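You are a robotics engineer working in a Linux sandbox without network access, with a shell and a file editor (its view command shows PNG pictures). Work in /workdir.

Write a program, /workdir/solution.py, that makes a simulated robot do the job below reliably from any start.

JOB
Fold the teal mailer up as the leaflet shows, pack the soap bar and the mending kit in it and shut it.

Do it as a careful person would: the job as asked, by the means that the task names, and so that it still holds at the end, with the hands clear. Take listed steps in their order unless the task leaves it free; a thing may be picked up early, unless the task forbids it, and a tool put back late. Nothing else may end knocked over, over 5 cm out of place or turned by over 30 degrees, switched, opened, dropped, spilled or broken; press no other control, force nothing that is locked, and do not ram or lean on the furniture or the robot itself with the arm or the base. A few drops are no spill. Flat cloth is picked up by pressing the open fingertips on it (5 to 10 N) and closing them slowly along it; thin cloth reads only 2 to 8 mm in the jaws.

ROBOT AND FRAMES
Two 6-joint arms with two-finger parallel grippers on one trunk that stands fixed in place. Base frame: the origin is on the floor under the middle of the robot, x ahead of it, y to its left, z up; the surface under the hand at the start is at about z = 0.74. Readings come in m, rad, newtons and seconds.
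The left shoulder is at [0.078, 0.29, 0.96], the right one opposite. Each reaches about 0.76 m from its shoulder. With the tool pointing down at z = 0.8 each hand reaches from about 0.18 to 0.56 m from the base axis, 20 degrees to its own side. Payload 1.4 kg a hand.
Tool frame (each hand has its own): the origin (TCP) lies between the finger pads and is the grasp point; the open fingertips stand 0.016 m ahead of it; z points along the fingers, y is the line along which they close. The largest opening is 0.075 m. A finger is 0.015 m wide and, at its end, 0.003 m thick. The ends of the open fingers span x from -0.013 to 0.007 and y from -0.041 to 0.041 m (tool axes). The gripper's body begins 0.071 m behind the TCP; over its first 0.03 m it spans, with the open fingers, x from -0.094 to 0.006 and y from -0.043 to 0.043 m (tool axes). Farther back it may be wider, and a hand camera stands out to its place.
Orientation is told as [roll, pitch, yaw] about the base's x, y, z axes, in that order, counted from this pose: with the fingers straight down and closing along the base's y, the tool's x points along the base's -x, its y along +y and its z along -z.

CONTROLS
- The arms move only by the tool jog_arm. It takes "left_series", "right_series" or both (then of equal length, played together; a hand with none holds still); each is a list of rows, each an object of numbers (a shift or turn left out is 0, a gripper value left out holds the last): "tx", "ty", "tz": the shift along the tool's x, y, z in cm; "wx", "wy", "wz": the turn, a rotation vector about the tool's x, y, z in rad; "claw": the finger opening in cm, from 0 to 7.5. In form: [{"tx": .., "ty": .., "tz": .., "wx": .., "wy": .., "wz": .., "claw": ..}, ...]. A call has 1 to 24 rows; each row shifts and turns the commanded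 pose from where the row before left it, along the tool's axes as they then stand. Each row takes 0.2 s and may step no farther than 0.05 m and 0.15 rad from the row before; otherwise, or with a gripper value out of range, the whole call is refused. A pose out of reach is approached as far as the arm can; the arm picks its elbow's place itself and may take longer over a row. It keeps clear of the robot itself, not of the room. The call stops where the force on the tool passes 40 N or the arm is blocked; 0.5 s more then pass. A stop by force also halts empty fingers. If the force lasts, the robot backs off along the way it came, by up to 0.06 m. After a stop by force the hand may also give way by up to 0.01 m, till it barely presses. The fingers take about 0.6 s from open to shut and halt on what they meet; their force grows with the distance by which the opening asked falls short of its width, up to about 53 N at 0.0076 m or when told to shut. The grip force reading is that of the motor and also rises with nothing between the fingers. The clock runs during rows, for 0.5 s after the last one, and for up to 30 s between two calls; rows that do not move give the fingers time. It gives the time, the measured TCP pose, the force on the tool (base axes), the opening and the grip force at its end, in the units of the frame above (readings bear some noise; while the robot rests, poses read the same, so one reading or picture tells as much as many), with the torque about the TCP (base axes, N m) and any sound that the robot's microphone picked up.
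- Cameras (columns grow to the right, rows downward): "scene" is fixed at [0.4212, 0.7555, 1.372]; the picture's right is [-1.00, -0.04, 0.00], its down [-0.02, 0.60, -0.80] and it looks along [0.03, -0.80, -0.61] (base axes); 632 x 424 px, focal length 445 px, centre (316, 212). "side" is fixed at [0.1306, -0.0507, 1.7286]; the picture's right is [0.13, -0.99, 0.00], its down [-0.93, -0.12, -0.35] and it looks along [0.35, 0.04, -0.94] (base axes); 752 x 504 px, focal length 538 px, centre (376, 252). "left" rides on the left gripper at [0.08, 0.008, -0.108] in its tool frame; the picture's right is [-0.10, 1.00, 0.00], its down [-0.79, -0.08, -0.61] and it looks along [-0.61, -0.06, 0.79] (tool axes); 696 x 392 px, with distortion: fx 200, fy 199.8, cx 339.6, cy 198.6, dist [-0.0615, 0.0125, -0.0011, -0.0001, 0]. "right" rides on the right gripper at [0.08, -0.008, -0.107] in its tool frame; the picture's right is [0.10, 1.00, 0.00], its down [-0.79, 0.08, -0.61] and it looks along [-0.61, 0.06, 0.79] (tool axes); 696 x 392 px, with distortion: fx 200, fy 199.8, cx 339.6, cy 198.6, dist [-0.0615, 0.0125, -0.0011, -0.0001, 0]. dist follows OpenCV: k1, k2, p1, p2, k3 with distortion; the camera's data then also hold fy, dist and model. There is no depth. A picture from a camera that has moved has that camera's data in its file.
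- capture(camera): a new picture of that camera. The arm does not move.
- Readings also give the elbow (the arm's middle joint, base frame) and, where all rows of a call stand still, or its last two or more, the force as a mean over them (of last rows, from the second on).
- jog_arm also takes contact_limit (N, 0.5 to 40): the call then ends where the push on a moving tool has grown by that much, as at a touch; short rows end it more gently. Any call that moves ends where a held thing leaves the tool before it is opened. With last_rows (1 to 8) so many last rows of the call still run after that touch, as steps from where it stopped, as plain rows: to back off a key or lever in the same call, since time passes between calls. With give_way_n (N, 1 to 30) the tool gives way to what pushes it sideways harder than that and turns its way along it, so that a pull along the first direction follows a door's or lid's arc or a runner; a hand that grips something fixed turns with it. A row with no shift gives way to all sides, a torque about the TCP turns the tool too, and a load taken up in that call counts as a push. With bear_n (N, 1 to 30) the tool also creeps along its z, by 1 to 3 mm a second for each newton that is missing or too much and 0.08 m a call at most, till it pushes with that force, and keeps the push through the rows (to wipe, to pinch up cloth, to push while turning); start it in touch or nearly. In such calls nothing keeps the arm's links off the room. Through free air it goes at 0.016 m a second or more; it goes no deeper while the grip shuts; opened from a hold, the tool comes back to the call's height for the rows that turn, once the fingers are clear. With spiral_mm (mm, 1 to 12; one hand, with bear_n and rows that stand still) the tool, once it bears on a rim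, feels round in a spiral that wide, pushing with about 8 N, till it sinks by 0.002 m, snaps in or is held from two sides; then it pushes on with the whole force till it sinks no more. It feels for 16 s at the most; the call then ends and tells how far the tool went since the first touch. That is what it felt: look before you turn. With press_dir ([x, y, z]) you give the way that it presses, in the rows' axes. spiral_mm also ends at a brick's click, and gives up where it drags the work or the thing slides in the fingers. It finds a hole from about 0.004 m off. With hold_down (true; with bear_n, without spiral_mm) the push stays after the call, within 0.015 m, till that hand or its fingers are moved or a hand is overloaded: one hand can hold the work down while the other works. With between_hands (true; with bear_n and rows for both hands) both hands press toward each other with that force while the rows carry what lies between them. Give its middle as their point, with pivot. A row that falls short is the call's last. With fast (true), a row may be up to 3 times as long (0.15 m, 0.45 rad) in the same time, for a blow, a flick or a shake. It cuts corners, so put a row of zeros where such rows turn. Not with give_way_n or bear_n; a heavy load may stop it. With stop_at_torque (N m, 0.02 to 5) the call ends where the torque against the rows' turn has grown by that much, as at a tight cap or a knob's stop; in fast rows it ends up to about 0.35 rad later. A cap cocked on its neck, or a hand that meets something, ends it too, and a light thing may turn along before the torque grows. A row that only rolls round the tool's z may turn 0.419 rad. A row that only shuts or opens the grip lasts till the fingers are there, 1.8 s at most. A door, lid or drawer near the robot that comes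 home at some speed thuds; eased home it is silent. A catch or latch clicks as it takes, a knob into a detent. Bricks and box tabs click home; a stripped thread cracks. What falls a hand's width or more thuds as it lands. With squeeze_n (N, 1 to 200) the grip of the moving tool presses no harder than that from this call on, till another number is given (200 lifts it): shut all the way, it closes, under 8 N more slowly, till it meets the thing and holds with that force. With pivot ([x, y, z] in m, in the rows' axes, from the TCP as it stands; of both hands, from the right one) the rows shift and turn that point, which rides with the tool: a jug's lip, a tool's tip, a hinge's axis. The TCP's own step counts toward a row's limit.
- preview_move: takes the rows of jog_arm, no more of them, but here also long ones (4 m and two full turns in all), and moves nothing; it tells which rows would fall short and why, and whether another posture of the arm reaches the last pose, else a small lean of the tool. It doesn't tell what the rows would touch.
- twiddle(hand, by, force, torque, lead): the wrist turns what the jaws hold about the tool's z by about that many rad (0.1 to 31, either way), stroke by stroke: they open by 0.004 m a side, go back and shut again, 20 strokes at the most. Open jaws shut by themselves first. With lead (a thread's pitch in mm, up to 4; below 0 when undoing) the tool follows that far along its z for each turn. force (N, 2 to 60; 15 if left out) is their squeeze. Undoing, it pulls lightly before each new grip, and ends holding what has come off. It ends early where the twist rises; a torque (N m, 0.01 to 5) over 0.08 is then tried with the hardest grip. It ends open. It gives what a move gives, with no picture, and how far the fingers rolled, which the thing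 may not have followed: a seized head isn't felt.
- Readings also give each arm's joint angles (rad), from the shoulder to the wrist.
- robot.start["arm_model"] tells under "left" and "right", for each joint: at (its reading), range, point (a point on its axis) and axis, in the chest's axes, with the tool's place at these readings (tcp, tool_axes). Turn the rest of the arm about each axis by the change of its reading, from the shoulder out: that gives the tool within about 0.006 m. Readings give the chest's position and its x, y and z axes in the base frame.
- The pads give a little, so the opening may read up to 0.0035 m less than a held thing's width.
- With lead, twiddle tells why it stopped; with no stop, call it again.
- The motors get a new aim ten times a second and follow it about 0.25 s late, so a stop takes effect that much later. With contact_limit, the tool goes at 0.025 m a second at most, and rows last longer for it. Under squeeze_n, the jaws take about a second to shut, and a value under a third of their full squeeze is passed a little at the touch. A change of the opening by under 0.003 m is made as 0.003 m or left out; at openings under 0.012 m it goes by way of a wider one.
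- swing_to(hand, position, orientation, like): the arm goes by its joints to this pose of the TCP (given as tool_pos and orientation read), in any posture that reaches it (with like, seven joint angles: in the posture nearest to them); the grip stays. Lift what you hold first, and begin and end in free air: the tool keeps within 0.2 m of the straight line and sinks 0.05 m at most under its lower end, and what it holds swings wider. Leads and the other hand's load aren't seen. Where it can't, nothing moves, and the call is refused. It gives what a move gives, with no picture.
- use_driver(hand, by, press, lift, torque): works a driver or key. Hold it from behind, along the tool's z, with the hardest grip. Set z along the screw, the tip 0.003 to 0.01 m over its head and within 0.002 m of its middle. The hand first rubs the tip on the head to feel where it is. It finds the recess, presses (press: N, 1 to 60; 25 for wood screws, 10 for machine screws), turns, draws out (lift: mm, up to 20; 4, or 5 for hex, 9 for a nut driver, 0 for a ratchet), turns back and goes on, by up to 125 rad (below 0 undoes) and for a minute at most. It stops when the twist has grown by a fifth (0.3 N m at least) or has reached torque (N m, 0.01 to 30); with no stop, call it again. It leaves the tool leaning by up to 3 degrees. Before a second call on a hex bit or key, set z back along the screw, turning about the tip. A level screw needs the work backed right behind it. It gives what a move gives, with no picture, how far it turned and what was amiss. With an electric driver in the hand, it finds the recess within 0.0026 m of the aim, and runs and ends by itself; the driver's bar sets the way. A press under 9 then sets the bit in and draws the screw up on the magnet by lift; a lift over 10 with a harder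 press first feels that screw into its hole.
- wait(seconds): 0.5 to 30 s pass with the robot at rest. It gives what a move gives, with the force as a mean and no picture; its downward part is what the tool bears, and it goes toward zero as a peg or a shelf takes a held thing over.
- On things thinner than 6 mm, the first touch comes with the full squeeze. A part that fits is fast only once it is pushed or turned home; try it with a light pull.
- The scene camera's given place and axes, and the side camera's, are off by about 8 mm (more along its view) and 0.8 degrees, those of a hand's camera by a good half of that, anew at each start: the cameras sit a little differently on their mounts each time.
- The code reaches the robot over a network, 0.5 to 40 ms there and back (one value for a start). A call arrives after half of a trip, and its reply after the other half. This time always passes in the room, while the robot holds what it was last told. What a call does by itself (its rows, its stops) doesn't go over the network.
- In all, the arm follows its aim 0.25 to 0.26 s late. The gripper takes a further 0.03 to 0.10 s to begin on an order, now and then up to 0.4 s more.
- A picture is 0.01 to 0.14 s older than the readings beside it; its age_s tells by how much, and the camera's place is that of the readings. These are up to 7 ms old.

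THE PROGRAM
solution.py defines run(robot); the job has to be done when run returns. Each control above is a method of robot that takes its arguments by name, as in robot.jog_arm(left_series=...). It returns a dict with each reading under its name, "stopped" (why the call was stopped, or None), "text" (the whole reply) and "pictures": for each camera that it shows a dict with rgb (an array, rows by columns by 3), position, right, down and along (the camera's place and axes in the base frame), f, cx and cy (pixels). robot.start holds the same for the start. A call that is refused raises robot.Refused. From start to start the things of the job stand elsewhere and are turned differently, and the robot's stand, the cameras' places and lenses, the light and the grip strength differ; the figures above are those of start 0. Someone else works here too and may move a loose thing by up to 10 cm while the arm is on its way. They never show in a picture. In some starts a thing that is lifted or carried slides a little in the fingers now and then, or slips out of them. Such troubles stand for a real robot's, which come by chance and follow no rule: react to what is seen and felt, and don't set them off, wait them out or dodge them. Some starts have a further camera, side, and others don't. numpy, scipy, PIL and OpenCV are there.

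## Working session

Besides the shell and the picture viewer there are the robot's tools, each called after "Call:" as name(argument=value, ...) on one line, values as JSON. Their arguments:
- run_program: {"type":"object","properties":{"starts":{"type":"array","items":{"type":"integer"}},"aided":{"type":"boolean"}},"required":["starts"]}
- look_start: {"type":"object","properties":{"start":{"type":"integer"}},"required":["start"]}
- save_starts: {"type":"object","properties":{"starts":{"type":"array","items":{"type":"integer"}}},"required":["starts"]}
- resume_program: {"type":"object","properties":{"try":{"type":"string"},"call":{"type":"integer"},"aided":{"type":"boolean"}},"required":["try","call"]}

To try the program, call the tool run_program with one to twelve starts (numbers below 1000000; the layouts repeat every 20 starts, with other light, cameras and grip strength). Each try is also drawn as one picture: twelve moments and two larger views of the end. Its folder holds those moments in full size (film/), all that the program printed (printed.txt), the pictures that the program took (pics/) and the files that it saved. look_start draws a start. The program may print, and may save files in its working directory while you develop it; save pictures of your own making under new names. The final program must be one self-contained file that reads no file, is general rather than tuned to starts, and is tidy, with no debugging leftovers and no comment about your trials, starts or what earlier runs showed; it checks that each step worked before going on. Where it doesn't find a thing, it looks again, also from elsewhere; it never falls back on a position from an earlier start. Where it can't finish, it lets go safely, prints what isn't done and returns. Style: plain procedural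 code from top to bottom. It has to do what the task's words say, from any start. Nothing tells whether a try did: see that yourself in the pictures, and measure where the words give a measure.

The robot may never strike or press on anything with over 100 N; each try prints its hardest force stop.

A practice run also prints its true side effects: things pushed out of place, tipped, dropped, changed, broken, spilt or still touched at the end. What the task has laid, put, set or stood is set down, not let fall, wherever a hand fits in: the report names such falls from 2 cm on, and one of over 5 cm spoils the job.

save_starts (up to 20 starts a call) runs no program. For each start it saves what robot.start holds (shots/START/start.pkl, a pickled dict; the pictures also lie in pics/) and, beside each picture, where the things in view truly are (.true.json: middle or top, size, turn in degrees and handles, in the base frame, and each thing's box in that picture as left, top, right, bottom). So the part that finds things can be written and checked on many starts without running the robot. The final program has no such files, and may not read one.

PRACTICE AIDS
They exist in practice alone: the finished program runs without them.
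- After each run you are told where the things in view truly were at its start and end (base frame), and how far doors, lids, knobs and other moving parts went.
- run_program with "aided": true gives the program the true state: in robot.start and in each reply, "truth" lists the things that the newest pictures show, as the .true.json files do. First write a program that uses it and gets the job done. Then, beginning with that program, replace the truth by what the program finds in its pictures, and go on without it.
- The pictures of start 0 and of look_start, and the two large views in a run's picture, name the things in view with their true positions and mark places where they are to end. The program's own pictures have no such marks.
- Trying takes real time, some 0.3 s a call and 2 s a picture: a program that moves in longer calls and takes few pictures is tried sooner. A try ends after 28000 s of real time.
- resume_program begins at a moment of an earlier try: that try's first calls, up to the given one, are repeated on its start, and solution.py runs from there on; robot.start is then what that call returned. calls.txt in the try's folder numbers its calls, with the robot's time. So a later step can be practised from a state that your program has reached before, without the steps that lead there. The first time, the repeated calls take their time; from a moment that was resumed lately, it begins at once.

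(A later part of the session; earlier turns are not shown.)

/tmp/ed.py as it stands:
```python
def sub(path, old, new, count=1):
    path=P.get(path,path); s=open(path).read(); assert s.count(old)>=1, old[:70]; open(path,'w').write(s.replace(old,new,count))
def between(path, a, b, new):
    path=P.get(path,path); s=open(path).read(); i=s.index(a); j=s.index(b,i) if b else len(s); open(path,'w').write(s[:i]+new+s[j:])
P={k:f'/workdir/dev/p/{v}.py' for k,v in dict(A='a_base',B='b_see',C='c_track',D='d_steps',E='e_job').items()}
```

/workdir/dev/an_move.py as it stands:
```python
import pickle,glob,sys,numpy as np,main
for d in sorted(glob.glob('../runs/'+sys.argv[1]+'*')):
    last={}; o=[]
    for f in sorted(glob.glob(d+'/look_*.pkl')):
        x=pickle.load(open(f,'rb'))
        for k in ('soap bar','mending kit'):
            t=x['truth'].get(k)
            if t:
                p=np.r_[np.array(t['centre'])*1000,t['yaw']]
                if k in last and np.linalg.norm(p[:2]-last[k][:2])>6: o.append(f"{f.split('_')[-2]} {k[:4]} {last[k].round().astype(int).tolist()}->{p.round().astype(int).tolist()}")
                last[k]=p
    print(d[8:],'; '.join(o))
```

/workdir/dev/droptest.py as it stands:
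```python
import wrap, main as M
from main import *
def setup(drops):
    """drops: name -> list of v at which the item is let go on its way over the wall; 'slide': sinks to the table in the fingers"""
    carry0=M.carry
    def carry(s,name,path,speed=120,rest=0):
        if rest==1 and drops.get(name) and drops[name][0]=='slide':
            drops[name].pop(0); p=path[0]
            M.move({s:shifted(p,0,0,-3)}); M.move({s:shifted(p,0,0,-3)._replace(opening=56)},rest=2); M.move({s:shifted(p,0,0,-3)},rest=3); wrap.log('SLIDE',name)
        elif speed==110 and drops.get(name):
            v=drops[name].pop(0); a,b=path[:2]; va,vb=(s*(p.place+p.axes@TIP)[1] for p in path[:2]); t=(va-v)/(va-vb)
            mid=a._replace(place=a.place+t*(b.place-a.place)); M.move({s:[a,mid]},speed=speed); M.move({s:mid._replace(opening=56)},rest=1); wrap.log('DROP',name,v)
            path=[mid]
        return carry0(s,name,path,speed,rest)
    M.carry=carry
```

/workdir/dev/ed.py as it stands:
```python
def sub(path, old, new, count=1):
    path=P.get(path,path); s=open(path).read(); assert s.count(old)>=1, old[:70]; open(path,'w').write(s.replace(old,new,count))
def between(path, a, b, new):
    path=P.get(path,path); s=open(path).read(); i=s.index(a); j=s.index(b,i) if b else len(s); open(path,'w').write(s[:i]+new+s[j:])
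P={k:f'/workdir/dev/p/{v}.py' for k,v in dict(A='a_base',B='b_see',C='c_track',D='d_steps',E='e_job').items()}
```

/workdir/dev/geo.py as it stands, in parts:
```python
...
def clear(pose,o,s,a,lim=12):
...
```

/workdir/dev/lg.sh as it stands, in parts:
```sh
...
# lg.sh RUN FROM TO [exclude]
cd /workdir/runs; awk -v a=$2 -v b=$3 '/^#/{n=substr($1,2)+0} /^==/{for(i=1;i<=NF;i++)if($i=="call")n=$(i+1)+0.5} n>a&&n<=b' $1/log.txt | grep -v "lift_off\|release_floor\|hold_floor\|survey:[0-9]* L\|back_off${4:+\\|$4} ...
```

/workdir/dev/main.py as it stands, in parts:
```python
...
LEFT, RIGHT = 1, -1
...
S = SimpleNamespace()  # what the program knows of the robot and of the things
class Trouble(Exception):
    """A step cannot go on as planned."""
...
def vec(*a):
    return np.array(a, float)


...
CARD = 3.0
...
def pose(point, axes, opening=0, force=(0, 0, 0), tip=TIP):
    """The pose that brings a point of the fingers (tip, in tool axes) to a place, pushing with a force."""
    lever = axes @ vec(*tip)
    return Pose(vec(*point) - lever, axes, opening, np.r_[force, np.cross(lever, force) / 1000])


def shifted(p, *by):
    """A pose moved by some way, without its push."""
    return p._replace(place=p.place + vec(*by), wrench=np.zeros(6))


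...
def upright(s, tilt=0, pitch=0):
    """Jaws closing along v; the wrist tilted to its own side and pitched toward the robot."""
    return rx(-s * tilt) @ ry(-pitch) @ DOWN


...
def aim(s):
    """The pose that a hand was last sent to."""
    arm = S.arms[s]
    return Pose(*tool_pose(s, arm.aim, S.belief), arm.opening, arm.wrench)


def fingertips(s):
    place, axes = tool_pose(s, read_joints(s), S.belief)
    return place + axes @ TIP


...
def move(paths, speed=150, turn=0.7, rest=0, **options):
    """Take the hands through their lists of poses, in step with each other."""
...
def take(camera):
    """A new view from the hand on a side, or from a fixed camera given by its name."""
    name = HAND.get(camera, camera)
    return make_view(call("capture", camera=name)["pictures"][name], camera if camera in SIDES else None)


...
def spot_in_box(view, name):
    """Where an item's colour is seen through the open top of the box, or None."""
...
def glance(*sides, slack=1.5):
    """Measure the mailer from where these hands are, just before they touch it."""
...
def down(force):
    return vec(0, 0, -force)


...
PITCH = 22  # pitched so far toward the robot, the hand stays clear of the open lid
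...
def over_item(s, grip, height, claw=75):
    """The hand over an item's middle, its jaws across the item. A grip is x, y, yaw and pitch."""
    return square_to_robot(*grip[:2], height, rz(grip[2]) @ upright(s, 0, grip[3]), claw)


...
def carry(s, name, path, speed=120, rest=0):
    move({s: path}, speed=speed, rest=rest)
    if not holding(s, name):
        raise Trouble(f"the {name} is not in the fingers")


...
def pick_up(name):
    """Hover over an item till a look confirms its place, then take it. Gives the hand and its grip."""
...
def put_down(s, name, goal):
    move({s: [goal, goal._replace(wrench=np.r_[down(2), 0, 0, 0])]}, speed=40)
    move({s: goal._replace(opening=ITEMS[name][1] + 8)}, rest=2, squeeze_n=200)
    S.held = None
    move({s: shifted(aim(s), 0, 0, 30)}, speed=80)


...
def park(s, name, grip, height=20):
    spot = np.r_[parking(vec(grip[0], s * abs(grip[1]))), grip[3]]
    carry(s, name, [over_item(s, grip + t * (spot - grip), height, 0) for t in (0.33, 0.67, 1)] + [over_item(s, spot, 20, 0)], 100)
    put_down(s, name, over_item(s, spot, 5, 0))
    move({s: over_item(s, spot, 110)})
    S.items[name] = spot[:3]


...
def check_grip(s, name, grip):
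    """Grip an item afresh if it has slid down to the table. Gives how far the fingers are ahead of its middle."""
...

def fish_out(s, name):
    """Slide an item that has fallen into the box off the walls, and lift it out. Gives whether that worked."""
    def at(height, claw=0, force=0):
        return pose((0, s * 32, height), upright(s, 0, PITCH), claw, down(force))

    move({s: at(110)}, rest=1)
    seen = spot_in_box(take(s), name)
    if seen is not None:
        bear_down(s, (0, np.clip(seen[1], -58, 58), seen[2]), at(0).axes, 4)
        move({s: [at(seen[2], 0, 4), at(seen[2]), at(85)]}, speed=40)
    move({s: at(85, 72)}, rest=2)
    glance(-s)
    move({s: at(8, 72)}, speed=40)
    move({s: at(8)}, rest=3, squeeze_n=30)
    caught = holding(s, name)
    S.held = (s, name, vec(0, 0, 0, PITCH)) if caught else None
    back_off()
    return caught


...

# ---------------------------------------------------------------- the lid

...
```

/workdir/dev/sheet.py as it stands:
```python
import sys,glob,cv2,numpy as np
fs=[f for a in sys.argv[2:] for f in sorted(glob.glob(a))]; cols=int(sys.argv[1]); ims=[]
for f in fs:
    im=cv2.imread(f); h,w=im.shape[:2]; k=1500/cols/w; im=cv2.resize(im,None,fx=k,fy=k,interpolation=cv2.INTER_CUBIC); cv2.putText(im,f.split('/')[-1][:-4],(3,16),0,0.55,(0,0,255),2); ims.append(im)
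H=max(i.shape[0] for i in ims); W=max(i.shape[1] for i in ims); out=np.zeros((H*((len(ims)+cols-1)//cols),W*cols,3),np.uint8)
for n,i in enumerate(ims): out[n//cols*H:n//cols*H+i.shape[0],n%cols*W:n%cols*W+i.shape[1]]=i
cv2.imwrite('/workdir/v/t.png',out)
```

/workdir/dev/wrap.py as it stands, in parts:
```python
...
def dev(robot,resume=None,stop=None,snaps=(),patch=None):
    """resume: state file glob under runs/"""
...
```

```bash
cd /workdir/dev; sed 's/<attempt:[0-9]*//; s/ |  | / | /' ../runs/105_start22/log.txt | cut -c1-130 | grep  "fish_out\|DROP\|PRINT\|==\|bear_down\|park\| ! " | head -100; python an_move.py 105; python sheet.py 7 '../runs/105_start22/snap*'
```

```text
== packing the soap bar call 274 t=527 real=3 clicks=0
DROP soap bar 78
PRINT Trouble with packing the soap bar: the soap bar is not in the fingers.
== packing the soap bar call 298 t=553 real=43 clicks=0
#299 fish_out:1427 L-1,32,110 e-1,0,0 F0,0,0 | -4,6,1,1
#302 bear_down:880 L2,52,37 e2,-6,4 F0,1,-1 | -5,13,1,1
#303 bear_down:881 L-6,55,13 e-6,-3,-9 F0,1,0 | -8,20,1,1
#304 fish_out:1431 L1,32,84 e1,1,-1 F0,0,1 | -8,20,1,0
#306 fish_out:1432 L1,33,85 e1,1,0 F0,0,0 o72.4 | -8,20,1,0
#308 LOOK glance:818<fish_out:1433 56/185 at 403,-1,0 d-2,0,0 err -7,19,1,0 |  
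PRINT Trouble with packing the soap bar: the mailer is not as it was.
== sliding the mailer call 320 t=576 real=78 clicks=0
== packing the soap bar call 330 t=592 real=107 clicks=0
#331 fish_out:1427 L-1,32,109 e-2,0,-1 F0,0,0 | -5,6,1,1
#334 ! bear_down:880 stopped in row 3 (left hand): the force on the tool passed its limit at 40 N (the readings are from after the
PRINT Trouble with packing the soap bar: a move was cut short (stopped in row 3 (left hand): the force on the tool passed its limi
== packing the soap bar call 348 t=608 real=129 clicks=0
#349 fish_out:1427 L-1,32,109 e-1,0,-1 F0,0,0 | -5,6,1,1
#352 ! bear_down:880 stopped in row 3 (left hand): the force on the tool passed its limit at 40 N (the readings are from after the
PRINT Trouble with packing the soap bar: a move was cut short (stopped in row 3 (left hand): the force on the tool passed its limi
== packing the soap bar call 366 t=624 real=153 clicks=0
#367 fish_out:1427 L-1,32,110 e-1,0,0 F0,0,0 | -4,6,1,1
#370 bear_down:880 L-3,38,56 e-3,-2,23 F4,-1,-11 | -4,6,1,1
#371 bear_down:881 L-3,38,55 e-3,-2,33 F5,-2,-20 | -4,6,1,1
#372 fish_out:1431 L1,33,84 e1,1,-1 F0,0,0 | -4,6,1,1
#374 fish_out:1432 L2,33,86 e1,1,1 F0,0,-1 o72.4 | -4,6,1,1
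#376 LOOK glance:818<fish_out:1433 150/195 at 394,3,0 d0,0,0 err -4,5,1,1 |  
#377 fish_out:1434 L4,30,11 e4,-2,3 F0,0,-1 o72.2 | -9,11,1,-2
#379 fish_out:1435 L0,33,7 e0,1,-1 F0,0,0 o18.6 | -9,12,1,-2
== packing the mending kit call 395 t=655 real=204 clicks=0
DROP mending kit 76
PRINT Trouble with packing the mending kit: the mending kit is not in the fingers.
== packing the mending kit call 418 t=685 real=246 clicks=0
#419 fish_out:1427 R0,-31,110 e0,1,0 F0,0,0 | -6,8,1,2
#422 bear_down:880 R36,-16,73 e36,41,41 F0,-1,-8 | -6,8,1,2
#423 bear_down:881 R9,-42,21 e9,14,0 F-2,-2,-1 | B=87 lid=-31 | -32,-25,2,5
#424 fish_out:1431 R1,-34,85 e2,-2,0 F0,0,0 | lid=-22 Ri=97 | -30,-25,1,4
#426 fish_out:1432 R1,-33,87 e1,-1,2 F0,1,-1 o72.4 | -30,-25,1,4
#428 LOOK glance:818<fish_out:1433 7/186 at 390,7,-4 d0,0,0 err -29,-25,1,4 |  
PRINT Trouble with packing the mending kit: the mailer is not as it was.
== sliding the mailer call 440 t=708 real=280 clicks=0
== packing the mending kit call 450 t=725 real=304 clicks=0
#451 fish_out:1427 R-1,-30,110 e-1,2,0 F0,0,-1 | -5,6,1,1
#454 bear_down:880 R-2,-34,32 e-2,1,0 F0,0,-1 | -5,6,1,1
#455 bear_down:881 R-4,-35,22 e-4,0,1 F1,0,-6 | -5,6,1,1
#456 fish_out:1431 R1,-32,84 e1,0,0 F0,0,0 | -5,6,1,1
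#458 fish_out:1432 R1,-32,87 e1,0,2 F0,0,-1 o72.2 | -5,6,1,1
#460 LOOK glance:818<fish_out:1433 162/194 at 394,-3,0 d0,0,0 err -5,6,1,1 |  
#461 fish_out:1434 R2,-29,21 e2,3,13 F2,1,-6 o72.0 | -5,5,1,2
#463 fish_out:1435 R14,-26,23 e14,7,15 F0,1,-5 | -6,9,1,-3
== wing call 478 t=752 real=347 clicks=0
105_start22 283 soap [374, 346, 749, 1]->[372, 203, 764, 1]; 298 soap [372, 203, 764, 1]->[372, 81, 816, 1]; 308 soap [372, 81, 816, 1]->[389, 83, 792, -15]; 330 soap [389, 83, 792, -15]->[386, 47, 768, -14]; 395 soap [388, 46, 768, -14]->[382, 40, 768, 1]; 404 mend [381, -439, 749, 48]->[367, -185, 764, -2]; 418 mend [367, -185, 764, -2]->[383, -33, 782, 43]; 428 soap [382, 40, 768, 1]->[363, 15, 768, 5]; 428 mend [383, -33, 782, 43]->[351, -51, 752, -134]; 450 soap [363, 15, 768, 5]->[392, 34, 768, 6]; 450 mend [351, -51, 752, -134]->[381, -32, 752, -134]; 478 soap [392, 34, 768, 6]->[390, 42, 768, 1]; 478 mend [382, -32, 752, -134]->[377, -12, 752, -140]
```

View /workdir/v/t.png

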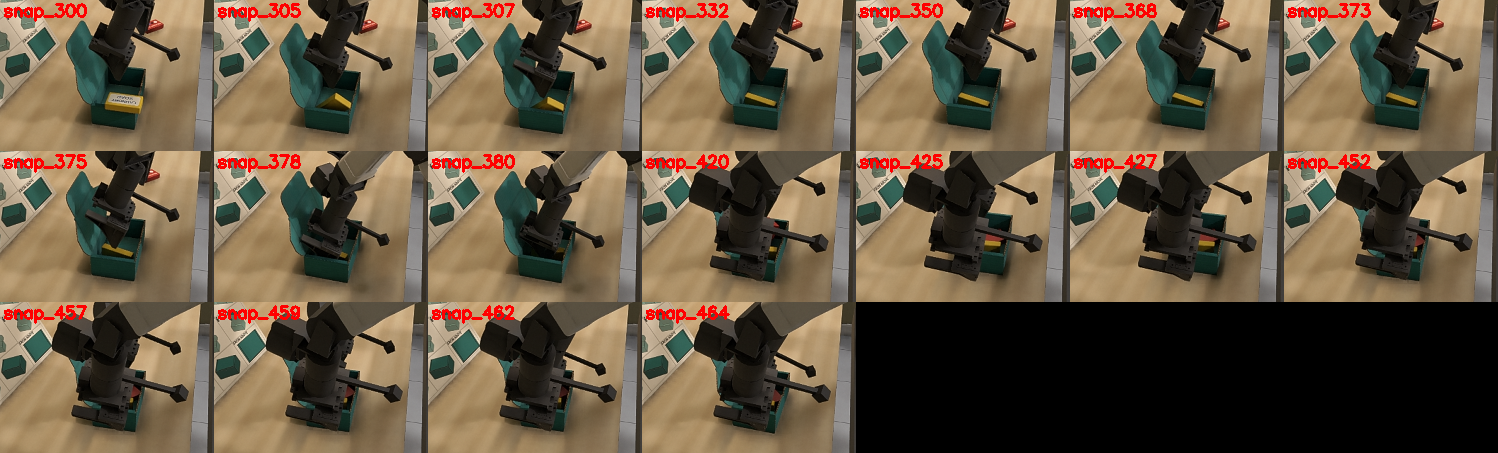

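```bash
cd /workdir/dev; python - <<'E'
from ed import *
between('D','def fish_out(s, name):','# ---------------------------------------------------------------- the lid','''def in_box(s, half, height=CARD + 4, claw=0):
    """The hand over the middle of the left (half +1) or right (-1) half of the floor."""
    return pose((7, half * 32, height), upright(s, 0, PITCH), claw)


def carry_in(s, name, grip, half):
    """Carry an item low to the side of the box, and over the wall. Gives the pose that sets it down."""
    stop = vec(S.belief[0] - 10, S.belief[1] + s * 200, S.belief[2], PITCH)
    carry(s, name, [over_item(s, grip + t * (stop - grip), 20, 0) for t in (0.33, 0.67, 1)], rest=1)
    glance(-s)
    goal = shifted(in_box(s, half), check_grip(s, name, stop), 0, 0)
    carry(s, name, [over_item(s, stop, 105, 0), shifted(goal, -5, 0, 98), shifted(goal, 0, 0, 80), shifted(goal, 0, 0, 30)], 110)
    if fingertips(s)[2] > 50:
        raise Trouble(f"the {name} does not go into the box")
    return goal


def gather(s, name):
    """Slide an item that has fallen into the box off the walls and take it up. Gives the pose that sets it down."""
    move({s: shifted(in_box(s, s, 110), -7, 0, 0)}, rest=1)
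    seen = spot_in_box(take(s), name)
    if seen is not None:
        half = np.clip(seen[1], -60, 60) / 32
        move({s: [in_box(s, half, 85), in_box(s, half, 14), in_box(s, s, 14), in_box(s, s, 85)]}, speed=40)
    move({s: in_box(s, s, 85, 72)}, rest=2)
    glance(-s, slack=10)
    move({s: in_box(s, s, claw=72)}, speed=40)
    move({s: in_box(s, s)}, rest=3, squeeze_n=30)
    move({s: in_box(s, s, 20)}, speed=40, rest=2)
    return in_box(s, s)


def pack(name):
    """Set an item down on its own half of the mailer's floor."""
    fallen = [place[1] for place in (spot_in_box(view, name) for view in S.views) if place is not None]
    if fallen:
        s = half = -next(iter(S.packed.values()), RIGHT if sum(fallen) > 0 else LEFT)
        goal = gather(s, name)
    else:
        s, grip = pick_up(name)
        if grip[3] != PITCH:
            return park(s, name, grip)
        half = -s if s in S.packed.values() else s
        goal = carry_in(s, name, grip, half)
    put_down(s, name, goal)
    move({s: shifted(aim(s), -20, 0, 70)}, rest=1)
    if spot_in_box(take(s), name) is not None:
        S.packed[name] = half
    move({s: shifted(aim(s), -10, s * 120, 30)})


''')
E
./mk.sh; python dry.py 4f | grep -A1 put; cat > hs4.py <<'E'
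import main as M, numpy as np, geo
from main import *
for lid in (-21,-10):
  A={'F':90,'B':90,'lid':lid,'Lo':90,'Ro':90,'Lt':81,'Rt':81,'Li':98,'Ri':98,'Lfe':90,'Lbe':90,'Rfe':90,'Rbe':90,'Rw':0,'Lw':16}
  for u,v,z,c in ((-10,200,105,50),(-5,130,105,50),(-2,90,105,50),(2,32,105,50),(7,32,87,50),(7,32,37,50),(7,32,7,58),(7,32,7,72),(7,60,14,0),(19,32,7,58),(14,32,105,50)):
    p=pose((u,v,z),upright(1,0,22)); print(lid,(u,v,z),geo.clear(p[:2],c,1,A,18))
E
python hs4.py; cd ..; cat > solution.py <<'E'
import sys; sys.path.insert(0,'/workdir/dev')
from wrap import dev
import droptest, main as M
def run(robot):
    droptest.setup({'soap bar':[72],'mending kit':[48]})
    dev(robot,resume='099_start22/state_271.pkl',stop='wing',snaps=('gather',),patch=M.survey)
E
```

```text
   put mending kit [ 390. -345.    0.]
making room by the mending kit 31s 16 calls 14 pics
--
   put soap bar [381.  32.   0.]
packing the soap bar 519s 229 calls 69 pics
   put mending kit [387. -32.   0.]
packing the mending kit 543s 244 calls 76 pics
-21 (-10, 200, 105) 
-21 (-5, 130, 105) 
-21 (-2, 90, 105) 
-21 (2, 32, 105) 
-21 (7, 32, 87) 
-21 (7, 32, 37) f/Lfe 17, f/Lt 13, f/Li 13, g/lid 16, g/Lfe 17, g/Lw 14, g/Lt 13, g/Li 13, body/lid 17, body/Lw 15
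-21 (7, 32, 7) f/base 1, f/Lbe 12, f/Lfe 12, f/Lo 14, f/Lt 15, f/Li 9, g/B 17, g/lid 6, g/Lbe 12, g/Lfe 8, g/Lw 5, g/Lo 10, g/Lt 4, g/Li 3, body/lid 9, body/Lw 8, body/Lo 14, body/Lt 14, body/Li 14
-21 (7, 32, 7) f/base 1, f/Lbe 6, f/Lfe 6, f/Lo 9, f/Lt 15, f/Li 3, g/B 17, g/lid 6, g/Lbe 5, g/Lfe 3, g/Lw 3, g/Lo 3, g/Lt -3, g/Li -3, body/lid 9, body/Lw 8, body/Lo 14, body/Lt 14, body/Li 14
-21 (7, 60, 14) f/base 7, f/Lbe 14, f/Lfe 13, f/Lo 15, f/Lt 10, f/Li 10, g/lid 9, g/Lbe 14, g/Lfe 11, g/Lw 7, g/Lo 12, g/Lt 6, g/Li 6, body/lid 11, body/Lw 5
-21 (19, 32, 7) f/base 1, f/Lbe 12, f/Lfe 12, f/Lo 14, f/Lt 15, f/Li 9, g/B 7, g/lid -4, g/Lbe 11, g/Lfe 10, g/Lw -2, g/Lo 10, g/Lt 4, g/Li 3, body/lid 1, body/Lw 1, body/Lo 14, body/Lt 14, body/Li 14
-21 (14, 32, 105) 
-10 (-10, 200, 105) 
-10 (-5, 130, 105) 
-10 (-2, 90, 105) 
-10 (2, 32, 105) g/tuck 17, body/tuck 17
-10 (7, 32, 87) g/tuck 10, body/tuck 11
-10 (7, 32, 37) f/Lfe 17, f/Lt 13, f/Li 13, g/lid 2, g/tuck 16, g/Lfe 17, g/Lw 2, g/Lt 13, g/Li 13, body/lid 5, body/tuck 14, body/Lw 4
-10 (7, 32, 7) f/base 1, f/Lbe 12, f/Lfe 12, f/Lo 14, f/Lt 15, f/Li 9, g/B 17, g/lid -2, g/Lbe 12, g/Lfe 8, g/Lw -2, g/Lo 10, g/Lt 4, g/Li 3, body/lid 1, body/Lw 1, body/Lo 14, body/Lt 14, body/Li 14
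-10 (7, 32, 7) f/base 1, f/Lbe 6, f/Lfe 6, f/Lo 9, f/Lt 15, f/Li 3, g/B 17, g/lid -2, g/Lbe 5, g/Lfe 3, g/Lw -3, g/Lo 3, g/Lt -3, g/Li -3, body/lid 1, body/Lw 1, body/Lo 14, body/Lt 14, body/Li 14
-10 (7, 60, 14) f/base 7, f/Lbe 14, f/Lfe 13, f/Lo 15, f/Lt 10, f/Li 10, g/lid -1, g/Lbe 14, g/Lfe 11, g/Lw -1, g/Lo 12, g/Lt 6, g/Li 6, body/lid 2, body/Lw -3
-10 (19, 32, 7) f/base 1, f/Lbe 12, f/Lfe 12, f/Lo 14, f/Lt 15, f/Li 9, g/B 7, g/lid -10, g/Lbe 11, g/Lfe 10, g/Lw -2, g/Lo 10, g/Lt 4, g/Li 3, body/lid -7, body/tuck 14, body/Lw 0, body/Lo 14, body/Lt 14, body/Li 14, wrist/lid 14
-10 (14, 32, 105) g/tuck 6, body/tuck 8
```

Call:
resume_program(try="runs/099_start22", call=271, aided=true)

```text
start 22: the program ran to its end; ended at 635 s after 97 calls; force stops 0; side effects: care soap was dropped, not set down; care kit was dropped, not set down; soap bar was let fall 9 cm into its place; mending kit was let fall 9 cm into its place; picture: runs/106_start22/film.png
truly, at the start (base frame, m): teal mailer middle [0.393, -0.157, 0.741], turned -78.0 degrees; soap bar middle [0.365, 0.246, 0.749], turned 29.0 degrees; teal mailer inside top [0.397, -0.156, 0.743], turned -78.0 degrees; mending kit middle [0.381, -0.439, 0.749], turned 48.0 degrees; teal mailer left front ear middle [0.288, -0.069, 0.741], turned to -0.0 degrees (shut 90.0, open 0.0); teal mailer left inner wall middle [0.353, 0.028, 0.741], turned to 0.0 degrees (shut 90.0, open 0.0); teal mailer left wall top middle [0.36, -0.006, 0.741], turned to 0.0 degrees (shut 90.0, open 0.0); teal mailer left outer wall middle [0.368, -0.04, 0.741], turned to -0.0 degrees (shut 90.0, open 0.0); teal mailer right front ear middle [0.334, -0.281, 0.741], turned to -0.0 degrees (shut 90.0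, open 0.0); teal mailer left back ear middle [0.452, -0.033, 0.741], turned to 0.0 degrees (shut 90.0, open 0.0); teal mailer front wall middle [0.31, -0.175, 0.741], turned to 0.0 degrees (shut 90.0, open 0.0); teal mailer right outer wall middle [0.418, -0.274, 0.741], turned to -0.0 degrees (shut 90.0, open 0.0); teal mailer right wall top middle [0.426, -0.309, 0.741], turned to 0.0 degrees (shut 90.0, open 0.0); teal mailer right inner wall middle [0.433, -0.342, 0.741], turned to 0.0 degrees (shut 90.0, open 0.0); teal mailer right back ear middle [0.498, -0.246, 0.741], turned to 0.0 degrees (shut 90.0, open 0.0); teal mailer back wall middle [0.477, -0.139, 0.741], turned to -0.0 degrees (shut 90.0, open 0.0)
truly, at the end (base frame, m): teal mailer middle [0.399, 0.008, 0.741], turned -90.0 degrees; soap bar middle [0.394, 0.033, 0.752], turned 2.0 degrees; teal mailer inside top [0.403, 0.008, 0.743], turned -90.0 degrees; mending kit middle [0.406, -0.042, 0.752], turned -2.0 degrees; teal mailer right wall top middle [0.398, -0.078, 0.805], turned to 81.0 degrees (shut 90.0, open 0.0); teal mailer left wall top middle [0.399, 0.093, 0.805], turned to 80.5 degrees (shut 90.0, open 0.0); teal mailer right lid wing middle [0.473, -0.093, 0.853], turned to -1.1 degrees (shut 90.0, open 0.0); teal mailer left lid wing middle [0.467, 0.107, 0.856], turned to 15.4 degrees (shut 90.0, open 0.0); teal mailer right outer wall middle [0.398, -0.081, 0.773], turned to 89.6 degrees (shut 90.0, open 0.0); teal mailer left outer wall middle [0.399, 0.096, 0.773], turned to 89.6 degrees (shut 90.0, open 0.0); teal mailer right inner wall middle [0.398, -0.074, 0.775], turned to 98.3 degrees (shut 90.0, open 0.0); teal mailer left inner wall middle [0.399, 0.089, 0.775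], turned to 98.8 degrees (shut 90.0, open 0.0); teal mailer lid middle [0.473, 0.008, 0.853], turned to -21.3 degrees (shut 90.0, open 0.0); teal mailer front wall middle [0.344, 0.008, 0.773], turned to 89.5 degrees (shut 90.0, open 0.0); teal mailer tuck flap middle [0.503, 0.007, 0.927], turned to -0.8 degrees (shut 90.0, open 0.0); teal mailer back wall middle [0.453, 0.008, 0.773], turned to 89.3 degrees (shut 90.0, open 0.0)
truly, parts that move: teal mailer left front ear turns from 90 (shut) to 0 (open) degrees: -0 at the start, -0 to 89.5 on the way, 89.5 at the end; teal mailer left inner wall turns from 90 (shut) to 0 (open) degrees: 0 at the start, 0 to 98.8 on the way, 98.8 at the end; teal mailer left wall top turns from 90 (shut) to 0 (open) degrees: 0 at the start, 0 to 80.5 on the way, 80.5 at the end; teal mailer left outer wall turns from 90 (shut) to 0 (open) degrees: -0 at the start, -0 to 89.6 on the way, 89.6 at the end; teal mailer right front ear turns from 90 (shut) to 0 (open) degrees: -0 at the start, -0 to 89.5 on the way, 89.5 at the end; teal mailer left back ear turns from 90 (shut) to 0 (open) degrees: 0 at the start, 0 to 89.5 on the way, 89.5 at the end; teal mailer front wall turns from 90 (shut) to 0 (open) degrees: 0 at the start, 0 to 89.5 on the way, 89.5 at the end; teal mailer right outer wall turns from 90 (shut) to 0 (open) degrees: -0 at the start, -0 to 89.6 on the way, 89.6 at the end
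Trouble with packing the soap bar: the soap bar is not in the fingers.
Trouble with packing the mending kit: the mending kit is not in the fingers.
```

```bash
cd /workdir; ls; ls runs | tail -5; cat runs/106_start22/log.txt | tail -80; wc -l dev/p/*.py
```

```text
dev
pics
runs
shots
solution.py
start0
v
102_start22
103_start22
104_start22
105_start22
106_start22
#281 carry:1324 L-23,343,19 e-2,-1,-1 F0,0,0 o49.6 |  | -4,7,1,1
#282 carry:1324 L-13,200,18 e-2,0,-2 F0,0,1 o49.6 |  | -4,7,1,1
#283 LOOK glance:818<carry_in:1431 202/241 at 404,-2,0 d0,0,0 err -4,6,1,1 |  
#284 ITEM soap bar 0.020 396,197,-1 err 9,-6,-2
#284 ITEM soap bar 0.058 409,195,0 err 22,-8,-1
#285 carry_in:1433 L-6,74,102 e-2,2,-3 F0,0,1 o49.6 |  | -4,6,1,1
#286 carry_in:1433 L-5,72,103 e-2,0,-2 F0,0,0 o55.7 |  | -4,6,1,1
DROP soap bar 72
#287 carry:1324 L-5,72,103 e-2,0,-2 F0,0,0 |  | -4,6,1,1
PRINT Trouble with packing the soap bar: the soap bar is not in the fingers.
#288 back_off:1611 L-5,72,103 e-2,0,-2 F0,0,0 |  | -4,6,1,1
#289 back_off:1611 R-34,-170,134 e0,0,-1 F0,0,1 |  | -4,6,1,1
#290 back_off:1613 R-34,-170,134 e0,0,-1 F0,0,1 |  | -4,6,1,1
#291 back_off:1620 R-34,-170,134 e0,0,-1 F0,0,1 |  | -4,6,1,1
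#292 back_off:1621 R-35,-171,134 e0,-1,-1 F0,0,-1 |  | -4,6,1,1
#293 back_off:1618 L-14,71,130 e0,0,-1 F0,0,0 |  | -4,6,1,1
#294 back_off:1620 L-13,69,133 e1,-3,2 F0,0,-1 |  | -4,6,1,1
#295 back_off:1621 L-16,171,130 e-2,-2,-1 F0,0,0 |  | -4,6,1,1
#296 survey:799 L-35,168,135 e1,-2,0 F0,1,1 R-34,-170,133 e0,0,-2 F0,0,1 |  | -4,6,1,1
#298 LOOK survey:804<recover:1629 400/472 at 404,-1,0 d0,1,0 err -4,5,1,1 |  
#298 REVIEW 400/474 |  1.2s
== packing the soap bar call 298 t=553 real=41 clicks=0
#299 gather:1441 L-1,31,109 e-1,-1,-1 F0,0,0 |  | -4,5,1,1
#302 gather:1445 L8,33,84 e1,1,-1 F0,0,0 |  | -4,5,1,1
#304 gather:1446 L9,34,86 e2,2,1 F0,0,0 o72.4 |  | -4,5,1,1
#306 LOOK glance:818<gather:1447 155/197 at 404,-1,0 d0,1,0 err -4,5,1,1 |  
#307 gather:1448 L13,29,15 e6,-2,8 F0,0,-2 o72.2 |  | -6,11,1,-1
#309 gather:1449 L13,31,13 e6,-1,6 F0,0,-1 o51.5 |  | -5,10,1,0
#311 gather:1450 L8,34,18 e1,2,-2 F0,0,0 o51.5 |  | -7,11,1,-1
#313 put_down:1375 L7,33,13 e0,2,6 F1,0,-4 o51.5 |  | -7,10,1,0
#314 put_down:1376 L6,34,8 e-1,2,1 F0,0,-1 o58.3 |  | -6,11,1,-1
#315 put_down:1378 L8,34,36 e0,2,-1 F0,0,0 o58.3 |  | -6,11,1,-1
#316 pack:1467 L-12,31,106 e0,-1,-1 F0,0,0 o58.3 |  | -6,11,1,-1
#318 pack:1470 L-23,150,136 e-1,-1,-1 F0,0,0 o58.3 |  | -6,11,1,-1
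#319 survey:799 L-36,170,134 e-1,0,-1 F0,0,1 R-36,-169,132 e-2,1,-3 F0,-1,1 |  | -6,11,1,-1
#321 LOOK survey:804<attempt:1674 387/466 at 402,4,-2 d-2,4,-2 err -5,6,1,1 |  
== packing the mending kit call 321 t=578 real=83 clicks=0
#322 pick_up:1355 R-12,-448,109 e1,1,-1 F0,0,1 |  | -5,6,1,1
#323 ITEM mending kit 0.014 375,-449,46 err -6,-10,-2
#324 pick_up:1355 R-14,-454,59 e-1,0,0 F0,0,0 |  | -5,6,1,1
#325 ITEM mending kit 0.009 375,-446,46 err -6,-7,-2
#326 pick_up:1367 R-16,-449,5 e-2,2,0 F0,0,0 |  | -5,6,1,1
#327 pick_up:1369 R-13,-450,5 e0,0,0 F0,0,1 o46.5 |  | -5,6,1,1
#328 carry:1324 R-14,-450,20 e-1,0,0 F0,0,0 o46.5 |  | -5,6,1,1
#329 carry:1324 R-5,-200,18 e-2,0,-2 F-1,0,2 o46.5 |  | -5,6,1,1
#330 LOOK glance:818<carry_in:1431 203/230 at 402,3,-2 d0,-1,0 err -5,7,1,1 |  
#331 ITEM mending kit 0.040 389,-196,-2 err -3,-8,-2
#331 ITEM mending kit 0.047 400,-196,-3 err 8,-8,-3
#332 carry_in:1433 R2,-48,103 e-1,0,-2 F0,0,0 o46.5 |  | -5,7,1,1
#333 carry_in:1433 R1,-48,103 e-2,0,-2 F0,0,0 o56.4 |  | -5,7,1,1
DROP mending kit 48
#334 carry:1324 R3,-47,104 e0,1,-1 F0,0,0 |  | -5,7,1,1
PRINT Trouble with packing the mending kit: the mending kit is not in the fingers.
#335 back_off:1611 L-38,165,135 e0,0,-1 F0,0,0 |  | -5,7,1,1
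#336 back_off:1613 L-38,165,134 e0,0,-1 F0,0,0 |  | -5,7,1,1
#337 back_off:1611 R3,-47,104 e0,1,-1 F0,0,0 |  | -5,7,1,1
#338 back_off:1620 L-37,165,134 e0,0,-1 F0,0,0 |  | -5,7,1,1
#339 back_off:1621 L-37,170,134 e1,0,-1 F0,0,0 |  | -5,7,1,1
#340 back_off:1618 R-7,-49,131 e1,0,0 F0,0,0 |  | -5,7,1,1
#341 back_off:1620 R-7,-48,131 e1,0,0 F0,0,0 |  | -5,7,1,1
#342 back_off:1621 R-8,-170,131 e0,0,0 F0,0,0 |  | -5,7,1,1
#343 survey:799 L-42,169,134 e-2,0,-1 F0,0,0 R-30,-171,133 e0,0,-2 F0,0,0 |  | -5,7,1,1
#345 LOOK survey:804<recover:1629 378/472 at 403,2,-2 d0,-1,0 err -5,8,1,1 |  
#345 REVIEW 380/472 |  1.4s
== packing the mending kit call 345 t=609 real=129 clicks=0
#346 gather:1441 R-1,-31,110 e-1,1,0 F0,0,0 |  | -5,8,1,1
#349 gather:1445 R9,-36,85 e2,-3,0 F0,1,0 |  | -5,8,1,1
#351 gather:1446 R9,-36,86 e2,-3,1 F0,1,0 o71.8 |  | -5,8,1,1
#353 LOOK glance:818<gather:1447 161/203 at 402,1,-2 d0,-1,0 err -5,8,1,1 |  
#354 gather:1448 R10,-30,23 e3,3,16 F2,1,-7 o71.4 |  | -5,6,1,2
#356 gather:1449 R16,-23,22 e9,9,15 F1,0,-5 |  | -5,8,1,2
#358 gather:1450 R11,-28,25 e4,4,5 F0,0,-2 |  | -5,8,1,2
#360 put_down:1375 R10,-28,21 e3,4,14 F2,1,-8 |  | -5,8,1,2
#361 put_down:1376 R15,-17,24 e8,16,17 F1,0,-6 o55.9 |  | -4,6,1,2
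#362 put_down:1378 R5,-32,34 e-2,0,-3 F0,0,1 o56.0 |  | -4,6,1,2
#363 pack:1467 R-13,-33,106 e0,0,-1 F0,0,0 o56.0 |  | -4,6,1,2
#365 pack:1470 R-24,-153,137 e0,0,0 F0,0,0 o56.0 |  | -4,6,1,2
#366 survey:799 L-43,170,134 e-3,1,-1 F0,0,-1 R-30,-171,134 e-1,0,-1 F0,0,0 |  | -4,6,1,2
#368 LOOK survey:804<attempt:1674 375/455 at 404,0,-2 d1,-1,0 err -5,7,1,2 |  
== wing call 368 t=635 real=173 clicks=0
  427 dev/p/a_base.py
  309 dev/p/b_see.py
  126 dev/p/c_track.py
  735 dev/p/d_steps.py
  100 dev/p/e_job.py
 1697 total
```

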